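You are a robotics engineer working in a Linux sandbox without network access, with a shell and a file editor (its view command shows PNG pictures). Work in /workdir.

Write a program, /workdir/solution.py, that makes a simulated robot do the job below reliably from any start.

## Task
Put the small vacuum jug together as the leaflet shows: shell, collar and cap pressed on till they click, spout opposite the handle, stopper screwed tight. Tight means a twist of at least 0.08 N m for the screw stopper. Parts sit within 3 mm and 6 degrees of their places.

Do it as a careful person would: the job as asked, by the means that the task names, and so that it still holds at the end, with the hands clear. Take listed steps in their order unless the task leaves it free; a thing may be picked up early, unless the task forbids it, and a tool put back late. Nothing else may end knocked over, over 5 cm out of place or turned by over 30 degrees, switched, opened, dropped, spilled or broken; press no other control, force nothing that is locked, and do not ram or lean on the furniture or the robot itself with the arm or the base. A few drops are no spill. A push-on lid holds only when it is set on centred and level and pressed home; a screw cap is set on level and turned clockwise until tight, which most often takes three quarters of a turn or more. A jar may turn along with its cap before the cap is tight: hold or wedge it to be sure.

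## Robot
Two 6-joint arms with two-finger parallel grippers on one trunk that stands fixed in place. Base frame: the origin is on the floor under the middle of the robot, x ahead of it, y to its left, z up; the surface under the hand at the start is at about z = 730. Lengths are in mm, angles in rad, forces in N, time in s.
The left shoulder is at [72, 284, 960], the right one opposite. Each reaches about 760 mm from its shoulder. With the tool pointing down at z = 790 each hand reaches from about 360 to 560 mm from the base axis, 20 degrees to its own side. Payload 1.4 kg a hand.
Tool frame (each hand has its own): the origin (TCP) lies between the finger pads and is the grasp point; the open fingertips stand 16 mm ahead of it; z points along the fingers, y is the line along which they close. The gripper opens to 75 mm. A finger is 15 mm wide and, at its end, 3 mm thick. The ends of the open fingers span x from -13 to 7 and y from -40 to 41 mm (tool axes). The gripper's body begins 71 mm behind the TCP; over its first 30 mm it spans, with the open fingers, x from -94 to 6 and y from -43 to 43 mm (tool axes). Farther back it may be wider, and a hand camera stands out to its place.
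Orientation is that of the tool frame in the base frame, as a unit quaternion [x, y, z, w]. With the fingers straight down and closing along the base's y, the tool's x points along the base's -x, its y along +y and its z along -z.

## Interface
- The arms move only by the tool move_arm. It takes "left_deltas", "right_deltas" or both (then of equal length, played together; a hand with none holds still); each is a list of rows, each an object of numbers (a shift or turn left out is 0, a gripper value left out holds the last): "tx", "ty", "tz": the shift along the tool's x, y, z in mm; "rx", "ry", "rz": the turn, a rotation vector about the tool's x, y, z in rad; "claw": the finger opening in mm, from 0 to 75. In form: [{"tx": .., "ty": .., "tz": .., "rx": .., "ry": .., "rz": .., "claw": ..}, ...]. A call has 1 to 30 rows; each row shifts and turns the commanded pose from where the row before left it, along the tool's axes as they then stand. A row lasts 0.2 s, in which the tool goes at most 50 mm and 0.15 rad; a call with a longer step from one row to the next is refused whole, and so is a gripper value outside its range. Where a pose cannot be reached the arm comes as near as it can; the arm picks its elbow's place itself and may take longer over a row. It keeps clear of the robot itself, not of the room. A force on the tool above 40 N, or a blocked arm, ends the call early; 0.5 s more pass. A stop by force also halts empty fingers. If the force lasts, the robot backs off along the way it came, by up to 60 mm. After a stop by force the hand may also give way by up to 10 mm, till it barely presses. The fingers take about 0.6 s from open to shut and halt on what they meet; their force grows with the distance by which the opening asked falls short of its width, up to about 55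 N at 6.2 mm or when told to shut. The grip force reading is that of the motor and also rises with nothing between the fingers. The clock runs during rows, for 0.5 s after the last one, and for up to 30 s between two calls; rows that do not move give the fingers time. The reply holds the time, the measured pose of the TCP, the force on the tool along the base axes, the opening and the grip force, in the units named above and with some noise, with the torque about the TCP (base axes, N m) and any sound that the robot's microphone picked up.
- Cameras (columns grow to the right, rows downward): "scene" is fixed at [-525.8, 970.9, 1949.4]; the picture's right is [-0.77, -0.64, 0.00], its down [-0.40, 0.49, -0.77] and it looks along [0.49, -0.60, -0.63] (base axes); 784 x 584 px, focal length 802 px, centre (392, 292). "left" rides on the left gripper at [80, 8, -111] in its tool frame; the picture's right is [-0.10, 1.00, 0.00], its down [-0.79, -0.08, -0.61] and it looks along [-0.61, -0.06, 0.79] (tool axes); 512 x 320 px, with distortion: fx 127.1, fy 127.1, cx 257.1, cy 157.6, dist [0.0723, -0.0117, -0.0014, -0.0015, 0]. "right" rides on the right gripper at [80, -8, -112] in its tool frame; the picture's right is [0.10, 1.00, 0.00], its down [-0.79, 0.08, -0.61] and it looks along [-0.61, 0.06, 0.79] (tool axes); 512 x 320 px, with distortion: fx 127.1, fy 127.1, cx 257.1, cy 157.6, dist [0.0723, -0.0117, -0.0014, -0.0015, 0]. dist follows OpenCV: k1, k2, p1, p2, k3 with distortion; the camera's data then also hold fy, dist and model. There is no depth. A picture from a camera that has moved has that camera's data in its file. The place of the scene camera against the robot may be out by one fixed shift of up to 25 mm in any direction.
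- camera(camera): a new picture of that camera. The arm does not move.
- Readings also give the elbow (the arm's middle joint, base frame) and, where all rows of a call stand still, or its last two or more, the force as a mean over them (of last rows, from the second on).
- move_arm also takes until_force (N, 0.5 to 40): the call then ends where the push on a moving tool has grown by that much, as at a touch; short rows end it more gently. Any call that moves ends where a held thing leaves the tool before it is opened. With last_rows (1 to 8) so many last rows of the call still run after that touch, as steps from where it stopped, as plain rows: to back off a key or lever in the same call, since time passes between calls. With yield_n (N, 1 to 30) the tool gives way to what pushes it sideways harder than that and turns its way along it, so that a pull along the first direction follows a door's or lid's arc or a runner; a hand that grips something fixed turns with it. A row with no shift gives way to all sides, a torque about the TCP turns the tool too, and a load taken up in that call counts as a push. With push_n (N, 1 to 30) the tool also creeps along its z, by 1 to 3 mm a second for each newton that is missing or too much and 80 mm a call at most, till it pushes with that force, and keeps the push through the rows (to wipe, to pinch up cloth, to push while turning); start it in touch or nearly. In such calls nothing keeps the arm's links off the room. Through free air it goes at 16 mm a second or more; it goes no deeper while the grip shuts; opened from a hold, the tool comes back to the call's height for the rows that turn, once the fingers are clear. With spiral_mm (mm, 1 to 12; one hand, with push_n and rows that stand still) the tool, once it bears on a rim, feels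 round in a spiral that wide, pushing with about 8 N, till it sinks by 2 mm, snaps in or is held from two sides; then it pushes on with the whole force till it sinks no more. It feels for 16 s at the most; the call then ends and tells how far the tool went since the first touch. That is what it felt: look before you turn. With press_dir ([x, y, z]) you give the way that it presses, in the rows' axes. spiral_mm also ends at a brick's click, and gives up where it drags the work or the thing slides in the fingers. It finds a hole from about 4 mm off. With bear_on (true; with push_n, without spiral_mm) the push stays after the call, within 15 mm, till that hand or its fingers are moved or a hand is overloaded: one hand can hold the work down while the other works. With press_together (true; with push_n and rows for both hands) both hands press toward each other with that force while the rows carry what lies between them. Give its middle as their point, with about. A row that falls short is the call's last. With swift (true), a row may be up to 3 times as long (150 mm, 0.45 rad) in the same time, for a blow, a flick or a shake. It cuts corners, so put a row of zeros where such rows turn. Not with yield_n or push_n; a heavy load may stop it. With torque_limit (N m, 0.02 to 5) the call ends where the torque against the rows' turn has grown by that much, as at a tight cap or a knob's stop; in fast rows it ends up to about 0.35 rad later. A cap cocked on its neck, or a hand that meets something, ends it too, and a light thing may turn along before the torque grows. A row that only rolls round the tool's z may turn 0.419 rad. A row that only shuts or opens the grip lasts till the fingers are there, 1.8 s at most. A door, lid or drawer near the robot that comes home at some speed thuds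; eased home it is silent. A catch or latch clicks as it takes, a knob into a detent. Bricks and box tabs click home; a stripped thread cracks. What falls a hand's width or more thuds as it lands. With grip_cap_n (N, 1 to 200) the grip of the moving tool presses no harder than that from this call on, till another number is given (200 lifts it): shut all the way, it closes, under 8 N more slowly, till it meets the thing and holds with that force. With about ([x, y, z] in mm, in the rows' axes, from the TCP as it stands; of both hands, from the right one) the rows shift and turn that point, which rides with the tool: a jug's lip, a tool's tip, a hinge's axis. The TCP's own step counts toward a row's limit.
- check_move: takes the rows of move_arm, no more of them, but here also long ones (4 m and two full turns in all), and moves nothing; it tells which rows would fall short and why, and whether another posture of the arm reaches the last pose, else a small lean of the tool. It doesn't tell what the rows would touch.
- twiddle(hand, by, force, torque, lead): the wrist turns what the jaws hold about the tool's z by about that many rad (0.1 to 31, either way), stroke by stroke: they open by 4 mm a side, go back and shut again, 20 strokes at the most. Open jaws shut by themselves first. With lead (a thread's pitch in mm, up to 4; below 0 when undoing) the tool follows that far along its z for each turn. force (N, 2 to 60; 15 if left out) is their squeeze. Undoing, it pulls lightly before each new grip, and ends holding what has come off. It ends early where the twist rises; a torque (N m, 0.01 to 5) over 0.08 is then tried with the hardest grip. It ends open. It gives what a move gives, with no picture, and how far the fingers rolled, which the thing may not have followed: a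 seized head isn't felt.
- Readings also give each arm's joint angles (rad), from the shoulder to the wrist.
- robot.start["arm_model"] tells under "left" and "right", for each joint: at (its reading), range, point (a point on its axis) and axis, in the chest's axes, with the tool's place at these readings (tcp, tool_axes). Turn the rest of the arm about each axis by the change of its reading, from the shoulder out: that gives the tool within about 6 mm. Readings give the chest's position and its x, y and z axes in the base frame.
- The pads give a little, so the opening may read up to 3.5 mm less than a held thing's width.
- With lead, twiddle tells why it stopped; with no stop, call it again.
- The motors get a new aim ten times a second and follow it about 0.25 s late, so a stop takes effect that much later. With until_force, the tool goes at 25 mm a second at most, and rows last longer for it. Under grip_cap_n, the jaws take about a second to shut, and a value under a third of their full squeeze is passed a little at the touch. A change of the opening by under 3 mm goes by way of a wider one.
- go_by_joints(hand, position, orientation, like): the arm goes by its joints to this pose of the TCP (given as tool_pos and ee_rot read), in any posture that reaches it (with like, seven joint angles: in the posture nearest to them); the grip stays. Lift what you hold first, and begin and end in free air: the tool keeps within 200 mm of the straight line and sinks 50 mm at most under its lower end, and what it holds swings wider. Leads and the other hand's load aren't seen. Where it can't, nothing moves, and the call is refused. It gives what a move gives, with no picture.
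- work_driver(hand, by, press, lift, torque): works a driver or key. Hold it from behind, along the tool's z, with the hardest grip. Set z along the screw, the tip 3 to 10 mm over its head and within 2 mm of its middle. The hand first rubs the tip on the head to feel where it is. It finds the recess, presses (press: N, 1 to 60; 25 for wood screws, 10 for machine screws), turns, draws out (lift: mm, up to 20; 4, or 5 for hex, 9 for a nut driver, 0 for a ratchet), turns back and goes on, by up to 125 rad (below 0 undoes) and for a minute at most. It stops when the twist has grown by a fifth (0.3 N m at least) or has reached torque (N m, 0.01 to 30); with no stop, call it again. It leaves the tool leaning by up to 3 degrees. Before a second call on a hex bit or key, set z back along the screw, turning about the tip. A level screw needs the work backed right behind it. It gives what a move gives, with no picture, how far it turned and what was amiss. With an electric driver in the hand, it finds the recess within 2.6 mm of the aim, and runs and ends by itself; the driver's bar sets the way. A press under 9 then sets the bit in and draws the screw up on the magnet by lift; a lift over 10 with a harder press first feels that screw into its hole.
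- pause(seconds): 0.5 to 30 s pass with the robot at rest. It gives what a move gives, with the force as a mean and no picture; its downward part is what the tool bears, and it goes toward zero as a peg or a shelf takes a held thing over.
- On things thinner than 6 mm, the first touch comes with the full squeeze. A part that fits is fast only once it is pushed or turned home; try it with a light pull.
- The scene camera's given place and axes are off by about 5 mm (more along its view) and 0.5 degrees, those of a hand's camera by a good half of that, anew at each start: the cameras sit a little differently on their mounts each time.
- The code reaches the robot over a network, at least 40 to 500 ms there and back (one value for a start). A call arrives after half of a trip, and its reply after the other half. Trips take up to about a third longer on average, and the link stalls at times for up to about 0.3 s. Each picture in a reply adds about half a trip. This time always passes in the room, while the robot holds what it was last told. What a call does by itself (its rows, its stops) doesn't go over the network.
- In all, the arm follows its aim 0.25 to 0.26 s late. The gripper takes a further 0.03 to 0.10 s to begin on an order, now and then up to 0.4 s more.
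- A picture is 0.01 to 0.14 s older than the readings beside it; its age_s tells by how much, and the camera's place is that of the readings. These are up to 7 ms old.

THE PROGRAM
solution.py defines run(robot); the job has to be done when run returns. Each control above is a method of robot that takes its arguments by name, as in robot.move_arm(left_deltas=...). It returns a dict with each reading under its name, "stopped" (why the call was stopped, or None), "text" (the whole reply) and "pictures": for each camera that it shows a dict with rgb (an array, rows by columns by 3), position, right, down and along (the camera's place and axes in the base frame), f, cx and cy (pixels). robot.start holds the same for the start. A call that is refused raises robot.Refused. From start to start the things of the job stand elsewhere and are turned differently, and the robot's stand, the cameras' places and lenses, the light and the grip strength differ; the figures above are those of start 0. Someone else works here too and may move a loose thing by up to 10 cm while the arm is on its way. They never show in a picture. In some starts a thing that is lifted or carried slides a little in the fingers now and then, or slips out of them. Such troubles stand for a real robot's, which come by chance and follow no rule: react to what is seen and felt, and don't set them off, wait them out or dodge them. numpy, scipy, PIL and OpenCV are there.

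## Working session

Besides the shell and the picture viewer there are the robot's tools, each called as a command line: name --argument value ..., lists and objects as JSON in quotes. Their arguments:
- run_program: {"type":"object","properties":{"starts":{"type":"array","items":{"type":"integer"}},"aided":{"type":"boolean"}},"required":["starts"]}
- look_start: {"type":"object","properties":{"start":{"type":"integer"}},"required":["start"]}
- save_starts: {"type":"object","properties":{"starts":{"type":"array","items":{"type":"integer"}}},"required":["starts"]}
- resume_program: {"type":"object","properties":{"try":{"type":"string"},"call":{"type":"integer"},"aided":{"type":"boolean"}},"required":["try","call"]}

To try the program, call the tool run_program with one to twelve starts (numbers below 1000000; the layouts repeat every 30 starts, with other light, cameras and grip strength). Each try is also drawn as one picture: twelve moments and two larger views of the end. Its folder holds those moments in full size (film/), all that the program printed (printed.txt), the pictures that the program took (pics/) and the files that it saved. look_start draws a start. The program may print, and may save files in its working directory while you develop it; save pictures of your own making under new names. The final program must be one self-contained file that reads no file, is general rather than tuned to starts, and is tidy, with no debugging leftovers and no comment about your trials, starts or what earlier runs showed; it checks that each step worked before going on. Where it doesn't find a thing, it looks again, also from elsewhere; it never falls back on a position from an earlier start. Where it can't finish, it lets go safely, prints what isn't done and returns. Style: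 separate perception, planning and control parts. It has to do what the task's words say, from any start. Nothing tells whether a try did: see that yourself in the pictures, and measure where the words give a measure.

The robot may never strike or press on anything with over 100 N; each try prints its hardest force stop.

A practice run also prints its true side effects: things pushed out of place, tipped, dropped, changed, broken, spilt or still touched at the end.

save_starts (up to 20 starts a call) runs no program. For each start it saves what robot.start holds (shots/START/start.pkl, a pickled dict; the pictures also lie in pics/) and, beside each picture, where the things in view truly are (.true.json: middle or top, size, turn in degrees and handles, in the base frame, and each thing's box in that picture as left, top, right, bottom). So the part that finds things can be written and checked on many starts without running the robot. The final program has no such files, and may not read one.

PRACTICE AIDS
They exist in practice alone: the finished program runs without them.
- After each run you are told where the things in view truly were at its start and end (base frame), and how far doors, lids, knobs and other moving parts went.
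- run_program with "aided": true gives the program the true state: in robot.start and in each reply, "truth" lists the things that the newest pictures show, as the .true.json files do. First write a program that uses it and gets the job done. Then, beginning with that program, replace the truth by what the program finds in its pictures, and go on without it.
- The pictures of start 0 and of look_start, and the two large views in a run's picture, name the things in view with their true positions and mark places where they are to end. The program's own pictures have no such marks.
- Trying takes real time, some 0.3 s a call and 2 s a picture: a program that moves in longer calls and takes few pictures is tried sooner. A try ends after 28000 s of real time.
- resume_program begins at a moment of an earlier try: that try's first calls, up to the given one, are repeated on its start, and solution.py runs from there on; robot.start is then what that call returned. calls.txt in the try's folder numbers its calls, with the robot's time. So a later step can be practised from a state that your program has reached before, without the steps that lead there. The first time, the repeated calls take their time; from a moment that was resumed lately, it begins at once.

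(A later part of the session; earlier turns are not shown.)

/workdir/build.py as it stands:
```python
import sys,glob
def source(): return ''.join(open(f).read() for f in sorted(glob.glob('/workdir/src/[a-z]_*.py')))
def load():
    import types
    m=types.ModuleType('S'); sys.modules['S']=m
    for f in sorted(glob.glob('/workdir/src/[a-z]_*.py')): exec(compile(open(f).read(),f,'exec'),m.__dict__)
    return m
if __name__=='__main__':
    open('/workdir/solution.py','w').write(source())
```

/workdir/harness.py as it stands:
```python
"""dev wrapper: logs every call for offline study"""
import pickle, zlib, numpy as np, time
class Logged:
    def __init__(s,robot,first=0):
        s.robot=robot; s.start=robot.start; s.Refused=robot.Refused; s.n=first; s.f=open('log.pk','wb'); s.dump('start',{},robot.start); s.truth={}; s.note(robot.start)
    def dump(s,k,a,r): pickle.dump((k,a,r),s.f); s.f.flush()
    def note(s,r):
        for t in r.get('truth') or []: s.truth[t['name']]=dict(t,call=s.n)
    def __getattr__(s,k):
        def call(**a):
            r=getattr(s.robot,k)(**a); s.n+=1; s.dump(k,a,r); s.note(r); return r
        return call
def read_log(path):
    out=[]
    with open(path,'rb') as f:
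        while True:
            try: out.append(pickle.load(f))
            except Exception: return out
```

```bash
cd /workdir && wc -l src/*.py dj.py dv.py build.py && ls runs | tail -20
```

```text
  376 src/a_model.py
  242 src/b_world.py
  193 src/c_fit.py
  333 src/e_plan.py
  169 src/f_control.py
  259 src/g_job.py
   74 dj.py
   55 dv.py
    9 build.py
 1710 total
020_start21
020_start27
020_start3
020_start9
021_start21
021_start3
021_start9
022_start15
022_start27
022_start3
023_start15
024_start15
025_start15
026_start15
027_start15
028_start15
029_start15
030_start15
031_start15
032_start15
```

```bash
cd /workdir && cat src/a_model.py src/b_world.py
```

```text
"""Assembles the small vacuum jug with two soft, uncalibrated arms.

Model:      shapes of the parts and of the robot, and the arms' kinematics.
Perception: finds the parts and fits their outlines in the pictures; one filter holds
            the parts' poses together with the errors of the arms and cameras.
Planning:   chooses grips, the place of the jug, viewpoints and free paths.
Control:    moves the arms against their friction, and grips, sets on and presses.
Job:        the leaflet's steps, each checked before the next one begins.

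Lengths are in mm, angles in rad. "World" is the base frame with the table top at TABLE.
"""
import itertools
from typing import NamedTuple

import cv2
import numpy as np
from scipy.spatial import ConvexHull
from scipy.spatial.distance import cdist
from scipy.spatial.transform import Rotation

# ======================================================================================
# Model
# ======================================================================================

TABLE = 730.0
HANDS = ("left", "right")
OTHER = {"left": "right", "right": "left"}
UP = np.array([0.0, 0.0, 1.0])
DEG = np.pi / 180
OPEN = 75.0


def unit(v):
    return v / np.maximum(np.linalg.norm(v, axis=-1, keepdims=True), 1e-9)


def wrap(angle):
    return (angle + np.pi) % (2 * np.pi) - np.pi


def skew(v):
    return np.array([[0, -v[2], v[1]], [v[2], 0, -v[0]], [-v[1], v[0], 0.0]])


def rot(vector):
    angle = np.linalg.norm(vector)
    k = skew(np.asarray(vector) / max(angle, 1e-12))
    return np.eye(3) + np.sin(angle) * k + (1 - np.cos(angle)) * k @ k


def rotvec(matrix):
    return Rotation.from_matrix(matrix).as_rotvec()


def nearest_rotation(matrix):
    u, _, v = np.linalg.svd(np.array(matrix, float))
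    return u @ v


def heading(v):
    return np.arctan2(v[1], v[0])


class Pose:
    """A rigid placement: position p and rotation matrix R."""

    def __init__(self, p=(0, 0, 0), R=np.eye(3)):
        self.p, self.R = np.array(p, float), np.array(R, float)

    def __matmul__(self, other):
        return Pose(self.apply(other.p), self.R @ other.R)

    def inv(self):
        return Pose(-self.R.T @ self.p, self.R.T)

    def apply(self, points):
        return np.asarray(points) @ self.R.T + self.p

    def local(self, points):
        return (np.asarray(points) - self.p) @ self.R

    def shifted(self, shift):
        return Pose(self.p + shift, self.R)

    @property
    def yaw(self):
        return heading(self.R[:, 0])

    @property
    def tilt(self):
        return np.arccos(np.clip(self.R[2, 2], -1, 1))


def standing(xy, yaw=0.0, height=0.0):
    """An upright pose on the table, or `height` above it."""
    return Pose([xy[0], xy[1], TABLE + height], rot(UP * yaw))


def crosses(profile, points, eye):
    """Whether the lines from the points to the eye meet the surface swept by a profile."""
    a, d = profile, np.roll(profile, -1, 0) - profile
    nr, nz = np.where(np.abs(d[:, 1]) < 1e-3, 1e-3, d[:, 1]), -d[:, 0]
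    ray = unit(eye - points)
    u = nr * a[:, 0] + nz * (a[:, 1] - points[:, 2:])
    v = -nz * ray[:, 2:]
    qa = nr ** 2 * (ray[:, :2] ** 2).sum(1)[:, None] - v * v
    qb = nr ** 2 * (ray[:, :2] * points[:, :2]).sum(1)[:, None] - u * v
    qc = nr ** 2 * (points[:, :2] ** 2).sum(1)[:, None] - u * u
    disc = qb * qb - qa * qc
    hit = np.zeros(len(points), bool)
    for sign in (-1, 1):
        t = (-qb + sign * np.sqrt(np.maximum(disc, 0))) / np.where(qa == 0, 1e-12, qa)
        r, z = (u + t * v) / nr, points[:, 2:] + t * ray[:, 2:]
        s = ((r - a[:, 0]) * d[:, 0] + (z - a[:, 1]) * d[:, 1]) / (d * d).sum(1)
        hit |= ((disc > 0) & (t > 0) & (r > 0) & (s >= 0) & (s <= 1)).any(1)
    return hit


RIM, FLANK, LUG, CREASE = 0, 50, 100, 150


class Shape:
    """A solid of revolution about z, standing on z = 0, perhaps with a lug (handle or spout) toward +x.

    The profile runs anticlockwise through corners (radius, height, edge, crease); the last two
    say how well that rim shows where it is the part's edge, and where it lies within the part.
    A lug is a bent tube through points (x, z, radius); a spout also has the corners of its beak.
    """

    def __init__(self, colour, profile, tube=(), beak=()):
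        corners = np.array(profile, float)
        self.colour, self.profile, self.weights = colour, corners[:, :2], corners[:, 2:]
        self.radius, self.height = self.profile.max(0)
        self.steps = np.roll(self.profile, -1, 0) - self.profile
        self.normals = unit(np.stack([self.steps[:, 1], -self.steps[:, 0]], 1))
        self.tube = np.array(tube, float).reshape(-1, 3)
        self.beak = np.array([(x, side * y, z) for x, y, z in beak for side in (-1, 1)], float)
        outer = self.profile[:np.argmax(self.profile[:, 1]) + 1]
        outer = outer[outer[:, 0] > 0]
        self.outer = np.vstack([[0, 0], outer, [0, self.height]])
        self.cover = np.vstack([[0, -1], outer + [1.5, 0], [0, self.height + 1]])
        self.cover[1, 1] -= 1
        self.cover[-2, 1] += 1
        self.bound = np.hypot(max([self.radius] + list(self.tube[:, 0] + self.tube[:, 2])), self.height / 2)
        self.lug_balls = np.zeros((0, 4))
        for a, b in zip(self.tube, self.tube[1:]):
            x, z, r = np.linspace(a, b, 2 + int(np.linalg.norm(b - a) / 5)).T
            self.lug_balls = np.vstack([self.lug_balls, np.stack([x, 0 * x, z, r], 1)])

    def body_outline(self, eye, spacing):
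        """Visible outline as seen from `eye`: points, tangents, outward directions, weights, ids."""
        rho, toward = np.hypot(eye[0], eye[1]), heading(eye)
        found = []
        for k, (r, z) in enumerate(self.profile):
            (nr, nz), step = self.normals[k], self.steps[k]
            if self.weights[k].any():
                a = toward + np.linspace(0, 2 * np.pi, max(12, int(2 * np.pi * r / spacing)), endpoint=False)
                radial = np.stack([np.cos(a), np.sin(a), 0 * a], 1)
                out = unit(self.normals[k - 1] + self.normals[k])
                faces = [n[0] * (rho * np.cos(a - toward) - r) + n[1] * (eye[2] - z) > 0
                         for n in (self.normals[k - 1], self.normals[k])]
                edge_on = faces[0] != faces[1]
                found.append((r * radial + z * UP, np.cross(UP, radial), out[0] * radial + out[1] * UP,
                              np.where(edge_on, *self.weights[k]), np.where(edge_on, RIM, CREASE) + k))
            cosine = (nr * r + nz * (z - eye[2])) / (nr * rho) if nr > 0.2 and rho > 1 else 2
            count = int(np.linalg.norm(step) / spacing)
            if abs(cosine) < 1 and count > 2:
                along = self.profile[k] + step * ((np.arange(count) + 0.5) / count)[:, None]
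                for a in toward + np.array([-1, 1]) * np.arccos(cosine):
                    plane = np.array([[np.cos(a), np.sin(a), 0], UP])
                    found.append((along @ plane, np.tile(unit(step) @ plane, (count, 1)),
                                  np.tile(self.normals[k] @ plane, (count, 1)),
                                  np.full(count, 0.9), np.full(count, FLANK + k)))
        points, _, outward, weights, _ = columns = [np.concatenate(f) for f in zip(*found)]
        seen = ((weights > 0) & ~crosses(self.profile, points + 0.3 * outward, eye)
                & ~behind_balls(self.lug_balls + [0, 0, 0, 2], points + 25 * unit(points - eye), eye))
        return [column[seen] for column in columns]

    def lug_outline(self, eye, spacing):
        """The same for the handle or the spout, where it stands out from the body."""
        edges = []
        if len(self.beak):
            middle = self.beak.mean(0)
            across = np.linalg.svd((middle - eye)[None])[2][1:]
            ring = self.beak[ConvexHull(unit(self.beak - eye) @ across.T).vertices]
            for a, b in zip(ring, np.roll(ring, -1, 0)):
                out = unit(np.cross(b - a, a - eye))
                edges.append((a, b, out * np.sign(out @ (a - middle))))
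        else:
            spine = self.tube[:, [0, 0, 1]] * [1, 0, 1]
            for a, b, r in zip(spine, spine[1:], self.tube[:, 2]):
                out = unit(np.cross(b - a, a - eye))
                edges += [(a + side * r * out, b + side * r * out, side * out) for side in (-1, 1)]
        found = []
        for a, b, out in edges:
            count = 1 + int(np.linalg.norm(np.cross(b - a, unit(a - eye))) / spacing)
            found.append((a + (b - a) * ((np.arange(count) + 0.5) / count)[:, None], np.tile(unit(b - a), (count, 1)),
                          np.tile(out, (count, 1)), np.full(count, 0.7), np.full(count, LUG)))
        columns = [np.concatenate(f) for f in zip(*found)]
        behind = 200 if self.colour == "black" else 0
        seen = ~crosses(self.cover, columns[0] + behind * unit(columns[0] - eye), eye)
        return [column[seen] for column in columns]

    def hides(self, points, eye):
        return crosses(self.cover, points, eye) | behind_balls(self.lug_balls + [0, 0, 0, 2], points, eye)

    def distance(self, points):
        """Distance of points from the filled shape, negative inside."""
        rz = np.stack([np.hypot(points[:, 0], points[:, 1]), points[:, 2]], 1)
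        a, d = self.outer[:-1], np.diff(self.outer, axis=0)
        s = np.clip(((rz[:, None] - a) * d).sum(2) / (d * d).sum(1), 0, 1)
        gap = np.linalg.norm(rz[:, None] - a - s[..., None] * d, axis=2).min(1)
        inside = rz[:, 0] < np.interp(rz[:, 1], self.outer[1:-1, 1], self.outer[1:-1, 0], 0, 0)
        gap = np.where(inside, -gap, gap)
        if len(self.lug_balls):
            reach = np.linalg.norm(points[:, None] - self.lug_balls[:, :3], axis=2) - self.lug_balls[:, 3]
            gap = np.minimum(gap, reach.min(1))
        return gap

    def balls(self):
        """Small balls (x, y, z, radius) over the shape's outside."""
        a = np.linspace(0, 2 * np.pi, 10, endpoint=False)
        rings = [np.stack([(r - 3) * np.cos(a), (r - 3) * np.sin(a), 0 * a + np.clip(z, 3, self.height - 3),
                           0 * a + 3], 1) for r, z in self.outer[1:-1]]
        return np.vstack(rings + [self.lug_balls[::2]])


def behind_balls(balls, points, eye):
    """Whether any ball (x, y, z, radius) lies between a point and the eye."""
    if not len(balls) or not len(points):
        return np.zeros(len(points), bool)
    ray, centres = points - eye, balls[:, :3] - eye
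    length = np.linalg.norm(ray, axis=1)[:, None]
    along = ray @ centres.T / length
    miss = (centres ** 2).sum(1) - along ** 2
    return ((miss < balls[:, 3] ** 2) & (along > 0) & (along < length)).any(1)


SHAPES = {
    "foot": Shape("black", [
        (0, 0, 0, 0), (54, 0, 1, 1), (54, 12, 1, 0.5), (49, 12, 0, 0), (49, 19, 0, 0), (47.6, 22.8, 0.7, 0),
        (46, 23, 0.4, 0.7), (46, 12, 0, 0), (31, 12, 0, 0), (31, 19, 0.2, 0), (28, 19, 0.1, 0.2),
        (28, 12, 0, 0), (0, 12, 0, 0)]),
    "buffer": Shape("red", [
        (20.6, 0, 0.5, 0), (27, 0.3, 1, 0.8), (27, 15.6, 1, 0.4), (20.6, 16, 0.6, 0.8)]),
    "liner": Shape("metal", [
        (0, 0, 0, 0), (19, 0, 0.5, 0), (19, 10, 0, 0), (32, 13, 0, 0), (40, 22, 0.8, 0), (40, 90.4, 0.8, 0),
        (21.2, 118.3, 0.3, 0.2), (21, 150, 0.9, 0.4), (17.3, 150, 0.7, 0.8), (17.3, 100, 0, 0), (0, 100, 0, 0)]),
    "shell": Shape("metal", [
        (50.5, 0, 0, 0), (53.5, 0, 1, 0.7), (47.8, 96.4, 0.9, 0), (28, 131, 0, 0), (29.6, 131.5, 0.6, 0.3),
        (29.6, 133.5, 0.8, 0.4), (25.8, 134, 0, 0), (25.8, 148, 0.9, 0.5), (22.5, 148, 0.9, 0.6),
        (22.5, 130, 0.2, 0), (45, 96, 0, 0)],
        [(53, 96, 6), (80, 94, 6), (91, 84, 6), (91, 45, 6), (82, 34, 6), (56, 32, 6)]),
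    "seal": Shape("white", [
        (22, 0, 0.4, 0), (25.4, 0, 0.7, 0.8), (25.5, 10, 1, 1), (17, 10, 1, 1), (17.2, 6, 0.7, 0), (22, 6, 0, 0)]),
    "collar": Shape("black", [
        (27, 0, 0, 0), (29.5, 0, 1, 0.6), (29.6, 41, 1, 0.6), (22.5, 41, 0.4, 0.6), (22.5, 29, 0, 0),
        (17.3, 29, 0.5, 0.5), (17.3, 20, 0, 0), (27, 20, 0, 0)],
        [(29, 32, 8), (43, 38, 3)], [(27.5, 10.5, 41), (46, 3, 40.3), (29, 5, 19)]),
    "infuser": Shape("metal", [
        (0, 0, 0, 0), (15.7, 0, 0.8, 0.3), (15.8, 54, 0, 0), (20.4, 54, 0.7, 0.4), (20.5, 56, 0.7, 0.6),
        (16, 56, 0, 0), (16, 80, 0.7, 0.2), (13.3, 80, 0.9, 0.8), (13.3, 2, 0, 0), (0, 2, 0, 0)]),
    "stopper": Shape("black", [
        (0, 0, 0, 0), (21, 0, 0.7, 0.2), (21, 8, 0, 0), (27, 8, 0.9, 0.9), (27, 25.5, 0.8, 0),
        (25.8, 27, 1, 0.4), (0, 27, 0, 0)]),
    "cap": Shape("metal", [
        (0, 0, 0, 0), (30, 0, 0.8, 0.6), (30, 10.8, 1, 0.8), (20, 15, 0.7, 0.4), (0, 15, 0, 0)]),
}


class Part(NamedTuple):
    """How a part is held and where it belongs."""

    width: float        # between the fingers
    tip: float          # height of the fingertips above its bottom
    weight: float       # N
    on: str = None      # the part that bears it
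    seat: float = 0     # height of its bottom above that part's bottom
    gates: tuple = ()   # narrow places on the way down: (its own height, other part, that part's height)
    clicks: bool = False


PARTS = {
    "foot": Part(62, 14, 0.6),
    "buffer": Part(54, 9.5, 0.15, "foot", 12, ((0, "foot", 19),)),
    "liner": Part(42, 126, 1.5, "buffer", 4, ((0, "buffer", 16),)),
    "shell": Part(52, 138.5, 2.0, "foot", 12, ((130, "liner", 150), (0, "foot", 23)), True),
    "seal": Part(51, 2.5, 0.1, "liner", 144, ((0, "liner", 150),)),
    "collar": Part(59, 22, 0.3, "shell", 134, ((0, "seal", 10), (0, "shell", 148)), True),
    "infuser": Part(32, 69, 0.2, "collar", -25, ((0, "collar", 29),)),
    "stopper": Part(54, 13, 0.3, "collar", 33, ((0, "infuser", 80),)),
    "cap": Part(60, 2.5, 0.2, "stopper", 15, ((0, "stopper", 27),), True),
}
THREAD, THREAD_PITCH = 6.0, 4.0  # how far the stopper is screwed down, and how far in one turn


class Kinematics:
    """Forward and inverse kinematics of one arm, from the robot's own description."""

    JOINTS = [0, 1, 3, 4, 5, 6]

    def __init__(self, model, chest):
        self.at = np.array(model["at"])[self.JOINTS]
        self.limits = np.array(model["range"])[self.JOINTS]
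        self.points = np.array(model["point"])[self.JOINTS] + chest
        self.axes = unit(np.array(model["axis"])[self.JOINTS])
        self.tool = Pose(np.array(model["tcp"]) + chest, nearest_rotation(np.array(model["tool_axes"]).T))
        self.square = np.array([0, 0, 1, 1, 1, 0]) * np.pi / 2
        tool, points, axes = self.chain(self.square)
        wrist = points[5] + axes[5] * ((points[4] - points[5]) @ axes[5])
        self.base, self.wrist, self.square_turn = points[0], tool.local(wrist), tool.R
        self.signs = np.round(axes[range(6), [2, 1, 1, 1, 0, 2]])
        self.links = [complex(v[2], v[0]) for v in np.diff(np.vstack([points[:4], wrist]), axis=0)]
        straight = self.square[2] + np.angle(self.links[1] / self.links[2])
        self.limits[2, 0] = straight + 5 * DEG

    def chain(self, q):
        """The tool's pose, and a point on each joint's axis with that axis."""
        turns = Rotation.from_rotvec(self.axes * (q - self.at)[:, None]).as_matrix()
        R, p, points, axes = np.eye(3), np.zeros(3), [], []
        for point, axis, turn in zip(self.points, self.axes, turns):
            points.append(R @ point + p)
            axes.append(R @ axis)
            R = R @ turn
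            p = points[-1] - R @ point
        return Pose(p, R) @ self.tool, np.array(points), np.array(axes)

    def forward(self, q):
        return self.chain(q)[0]

    def inverse(self, tool):
        """Joint angles with the elbow up, or None out of reach; limits are not checked."""
        w = tool.apply(self.wrist) - self.base
        swing = heading(w)
        m = rot(-swing * UP) @ tool.R @ self.square_turn.T
        pitch, lean, spin = np.arctan2(m[0, 2], m[2, 2]), -np.arcsin(np.clip(m[1, 2], -1, 1)), np.arctan2(m[1, 0], m[1, 1])
        target = complex(w[2], np.hypot(w[0], w[1])) - self.links[0] - self.links[3] * np.exp(1j * pitch)
        a, b, d = abs(self.links[1]), abs(self.links[2]), abs(target)
        if not abs(a - b) < d < a + b:
            return None
        upper = np.angle(target) - np.arccos((a * a + d * d - b * b) / (2 * a * d))
        shoulder = upper - np.angle(self.links[1])
        fore = np.angle((target - a * np.exp(1j * upper)) / self.links[2])
        return self.square + self.signs * np.array([swing, shoulder, fore - shoulder, wrap(pitch - fore), lean, spin])

    def slack(self, q):
        """How far the nearest joint is from its end."""
        return min((q - self.limits[:, 0]).min(), (self.limits[:, 1] - q).min())


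def row_of_balls(a, b, count):
    return np.linspace(np.array(a, float), np.array(b, float), count)


def gripper_balls(gap):
    """Balls (x, y, z, radius) in the tool frame that fill the gripper; the fingers come first."""
    finger = np.vstack([row_of_balls((4, 2, 13, 3), (2, 5, -20, 5), 7), row_of_balls((-6, 2, 13, 3), (-28, 5, -15, 5), 7),
                        row_of_balls((-4, 8, -15, 8), (-8, 17, -58, 15), 4), row_of_balls((-36, 7, -28, 7), (-88, 8, -62, 8), 6),
                        row_of_balls((-24, 12, -35, 12), (-45, 16, -58, 14), 3)]) + [0, gap / 2, 0, 0]
    body = [(x, y, -84, 20) for x in (-12, -44, -76) for y in (-30, 0, 30)]
    return np.vstack([finger, finger * [1, -1, 1, 1], body, row_of_balls((-44, 0, -115, 34), (-44, 0, -175, 36), 3),
                      row_of_balls((0, 0, -125, 12), (55, 0, -122, 12), 4), [(86, 0, -118, 24)]])


def link_balls(points):
    """Balls along the upper arm, the forearm and the wrist, from the points on the joints' axes."""
    ends = [np.append(points[i], r) for i, r in ((1, 50), (2, 50), (3, 42), (4, 42))]
    return np.vstack([row_of_balls(a, b, n) for a, b, n in zip(ends, ends[1:], (5, 6, 2))])


FINGER_BALLS, LINK_BALLS = 54, 13


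def placed(pose, balls):
    return np.column_stack([pose.apply(balls[:, :3]), balls[:, 3]])


# ======================================================================================
# Perception
# ======================================================================================

class Picture:
    """One camera picture with its lens, and the pose that the robot gave for it."""

    def __init__(self, camera, data):
        self.camera, self.rgb = camera, np.asarray(data["rgb"])
        self.given = Pose(data["position"], nearest_rotation(np.array([data["right"], data["down"], data["along"]]).T))
        self.focal = np.array([data["f"], data.get("fy", data["f"])], float)
        self.centre = np.array([data["cx"], data["cy"]], float)
        self.dist = np.array(data.get("dist", np.zeros(5)), float)
        self.size = np.array(self.rgb.shape[1::-1])
        self.smooth = cv2.GaussianBlur(self.rgb.astype(np.float32), (0, 0), 0.6)
        self.light = cv2.GaussianBlur((self.rgb.astype(np.float32) / 255) ** 2.2, (0, 0), 0.6)
        self.edges = edge_maps(self)
        self.joints, self.gaps = {}, {}

    def project(self, local):
        """Pixels of points given in the camera's frame."""
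        depth = np.maximum(local[..., 2], 1e-3)
        x, y = local[..., 0] / depth, local[..., 1] / depth
        k1, k2, p1, p2, k3 = self.dist
        r2 = np.minimum(x * x + y * y, 5.0)
        gain = 1 + r2 * (k1 + r2 * (k2 + r2 * k3))
        return np.stack([x * gain + 2 * p1 * x * y + p2 * (r2 + 2 * x * x),
                         y * gain + p1 * (r2 + 2 * y * y) + 2 * p2 * x * y], -1) * self.focal + self.centre

    def shows(self, local, border=4):
        pixels = self.project(local)
        return (((pixels >= border) & (pixels < self.size - 1 - border)).all(-1)
                & (local[..., 2] > 0.47 * np.linalg.norm(local, axis=-1)))

    def light_at(self, pixels):
        return cv2.remap(self.light, pixels.astype(np.float32), None, cv2.INTER_CUBIC,
                         borderMode=cv2.BORDER_REPLICATE)


class Joints:
    """An arm's joint readings, with the side of its play on which each gear lies."""

    def __init__(self, q, before=None):
        self.q = q
        self.play = np.zeros(6) if before is None else np.clip(before.play + (q - before.q) / (0.25 * DEG), -1, 1)


LUG_TURNS = np.arange(120) * 3 * DEG


class World:
    """Kalman filter over the errors of the arms and cameras and the poses of the parts.

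    A part's pose is held relative to its parent: the table (None), a hand or another part.
    Every frame is returned with the 6 x n matrix that maps the state's errors to its twist.
    """

    ARM_ERRORS = {  # name: (means, standard deviations)
        "zero": (0, np.array([1, 2, 2.5, 4, 3, 3]) * DEG),
        "sag": (np.array([0, 0.04, 0.03, 0.5, 0.55, 0]) * DEG, np.array([0, 0.05, 0.15, 0.3, 0.25, 0]) * DEG),
        "play": (np.array([-0.11, -0.04, -0.02, -0.04, -0.09, -0.06]) * DEG, np.full(6, 0.04 * DEG)),
        "stray": (0, np.array([0.05, 0.05, 0.07, 0.1, 0.1, 0.1]) * DEG),
        "stand": (0, np.array([18, 18, 12, 1.5 * DEG, 1.5 * DEG, 0.1 * DEG])),
        "mount": (0, np.array([3, 2, 3, 0.3 * DEG, 0.3 * DEG, 0.3 * DEG])),
    }
    SCENE_ERROR = np.array([14, 14, 14, 0.5 * DEG, 0.5 * DEG, 0.5 * DEG])

    def __init__(self, start):
        names = [(h, k) for h in HANDS for k in self.ARM_ERRORS] + ["scene"] + list(SHAPES)
        self.slot = {name: slice(6 * i, 6 * i + 6) for i, name in enumerate(names)}
        self.x, spread = np.zeros(6 * len(names)), np.zeros(6 * len(names))
        for hand, (kind, (mean, deviation)) in itertools.product(HANDS, self.ARM_ERRORS.items()):
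            self.x[self.slot[hand, kind]], spread[self.slot[hand, kind]] = mean, deviation
        spread[self.slot["scene"]] = self.SCENE_ERROR
        self.P = np.diag(spread ** 2)
        self.kin = {h: Kinematics(start["arm_model"][h], np.array(start["chest position"])) for h in HANDS}
        self.lens = {h: Picture(h, start["pictures"][h]) for h in HANDS}
        self.mount = {h: self.kin[h].tool.inv() @ self.lens[h].given for h in HANDS}
        self.joints = {h: Joints(self.kin[h].at) for h in HANDS}
        self.gaps = {h: start[h + "_finger_gap"] for h in HANDS}
        self.parent, self.base, self.known, self.votes = {}, {}, np.zeros((0, 2)), {}

    # ---- arms

    def note_tool(self, hand, read):
        """Takes in a reading of the tool's pose; the stray errors change as the joints turn."""
        q, before = self.kin[hand].inverse(read), self.joints[hand]
        if q is None:
            return
        self.joints[hand] = Joints(q, before)
        s = self.slot[hand, "stray"]
        kept = np.exp(-np.abs(q - before.q) / (15 * DEG) - 0.01)
        self.x[s] *= kept
        self.P[s] *= kept[:, None]
        self.P[:, s] *= kept
        self.P[s, s] += np.diag((1 - kept ** 2) * self.ARM_ERRORS["stray"][1] ** 2)

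    def weight_torques(self, hand, q):
        """Rough torques (N m) of the arm's own weight on its joints."""
        tool, points, axes = self.kin[hand].chain(q)
        centres = np.array([points[0], (points[1] + points[2]) / 2, (points[2] + points[3]) / 2,
                            points[4], points[5], tool.apply([-44, 0, -100])])
        weights = np.array([0, 15, 10, 4.5, 4, 7])
        moments = np.cumsum((centres * weights[:, None])[::-1], 0)[::-1] - points * np.cumsum(weights[::-1])[::-1, None]
        return (moments[:, 0] * axes[:, 1] - moments[:, 1] * axes[:, 0]) / 1000

    def joint_errors(self, hand, joints):
        factors = {"zero": np.ones(6), "sag": self.weight_torques(hand, joints.q), "play": joints.play, "stray": np.ones(6)}
        return sum(self.x[self.slot[hand, k]] * f for k, f in factors.items()), factors

    def stand(self, hand):
        error, base = self.x[self.slot[hand, "stand"]], self.kin[hand].base
        return Pose(base + error[:3], rot(error[3:])) @ Pose(-base)

    def true_chain(self, hand, joints):
        tool, points, axes = self.kin[hand].chain(joints.q + self.joint_errors(hand, joints)[0])
        stand = self.stand(hand)
        return stand @ tool, stand.apply(points), axes @ stand.R.T

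    def tool(self, hand, joints=None):
        return self.true_chain(hand, joints or self.joints[hand])[0]

    def reading_for(self, hand, tool):
        """The joint readings at which the tool truly has this pose, or None."""
        q = self.kin[hand].inverse(self.stand(hand).inv() @ tool)
        if q is None:
            return None
        joints = Joints(q - self.x[self.slot[hand, "zero"]])
        joints.play = self.joints[hand].play
        return q - self.joint_errors(hand, joints)[0]

    def arm_balls(self, hand, joints=None, gap=None, seen_from_hand=False):
        tool, points, _ = self.true_chain(hand, joints or self.joints[hand])
        gripper = placed(tool, gripper_balls(self.gaps[hand] if gap is None else gap))
        return np.vstack([gripper[:-5] if seen_from_hand else gripper, link_balls(points)])

    # ---- frames

    def frame(self, name, joints):
        """World pose and twist matrix of the table (None), a hand or a part."""
        G = np.zeros((6, len(self.x)))
        if name is None:
            return Pose(), G
        if name in HANDS:
            tool, points, axes = self.true_chain(name, joints[name])
            twists = np.vstack([np.cross(axes, tool.p - points).T, axes.T])
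            for kind, factor in self.joint_errors(name, joints[name])[1].items():
                G[:, self.slot[name, kind]] = twists * factor
            G[:, self.slot[name, "stand"]] = carry_twist(tool.p - points[0])
            return tool, G
        return self.child(*self.frame(self.parent[name], joints), self.base[name], self.slot[name])

    def child(self, parent, G, base, slot):
        error = self.x[slot]
        pose = parent @ Pose(base.p + error[:3], rot(error[3:]) @ base.R)
        G = carry_twist(pose.p - parent.p) @ G
        G[:, slot] += np.kron(np.eye(2), parent.R)
        return pose, G

    def camera_frame(self, picture):
        if picture.camera == "scene":
            return self.child(*self.frame(None, None), picture.given, self.slot["scene"])
        hand = picture.camera
        return self.child(*self.frame(hand, picture.joints), self.mount[hand], self.slot[hand, "mount"])

    def stamp(self, picture):
        """Notes in a new picture how the arms stand."""
        if picture.camera in HANDS:
            self.note_tool(picture.camera, picture.given @ self.mount[picture.camera].inv())
        picture.joints, picture.gaps = dict(self.joints), dict(self.gaps)
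        return picture

    # ---- parts

    def pose(self, name):
        return self.frame(name, self.joints)[0]

    def relative(self, name, other):
        return self.pose(other).inv() @ self.pose(name)

    def root(self, name):
        """The hand that carries the part, or None if it rests on the table or on what does."""
        while name in self.parent:
            name = self.parent[name]
        return name

    def jug(self):
        """The foot and the parts that have been set on it."""
        return [name for name in self.parent if name == "foot" or self.parent[name] in PARTS]

    def put(self, name, parent, pose, spread):
        """Starts a part's estimate anew, at a world pose; the spread is in the parent's axes."""
        base = self.pose(parent).inv() @ pose
        s = self.slot[name]
        self.parent[name], self.base[name] = parent, base
        self.x[s], self.P[s], self.P[:, s] = 0, 0, 0
        self.P[s, s] = np.diag(np.square(spread))

    def put_on_table(self, name, xy, spread, yaw=None):
        self.put(name, None, standing(xy, yaw or 0), [spread, spread, 0.2, 0.1 * DEG, 0.1 * DEG, 3 * DEG])
        self.known = np.vstack([self.known, xy[:2]])
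        if yaw is None and len(SHAPES[name].tube):
            self.votes[name] = np.zeros(len(LUG_TURNS))

    def lug_found(self, name):
        return len(SHAPES[name].tube) > 0 and name not in self.votes

    def vote(self, name, votes):
        """Turns a part to where the pictures have shown its lug; once that is clear, the filter follows it."""
        total = self.votes[name] + votes
        best = total.argmax()
        self.base[name] = self.base[name] @ Pose(R=rot(UP * LUG_TURNS[best]))
        total = self.votes[name] = np.roll(total, -best)
        if total[0] > max(total[np.abs(wrap(LUG_TURNS)) > 20 * DEG].max(), 0) + 8:
            del self.votes[name]

    def loosen(self, name, spread, about=None):
        """Allows for a shift of the part, and for a turn about a point in its parent's frame."""
        s = self.slot[name]
        C = np.eye(6) if about is None else carry_twist(self.base[name].p - about)
        self.P[s, s] += C @ np.diag(np.square(spread)) @ C.T

    def forget(self, name):
        self.parent.pop(name, None)

    def update(self, evidence, rounds=4):
        """Iterated filter step. evidence(round) gives, at the present state, information and pull."""
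        prior, eye = self.x.copy(), np.eye(len(self.x))
        for turn in range(rounds):
            information, pull = evidence(turn)
            gain = np.linalg.solve(eye + self.P @ information, self.P)
            self.x = prior + gain @ (pull + information @ (self.x - prior))
        self.P = (gain + gain.T) / 2


def carry_twist(shift):
    """Moves the reference point of a twist (shift, turn) by `shift`."""
    matrix = np.eye(6)
    matrix[:3, 3:] = -skew(shift)
    return matrix
```

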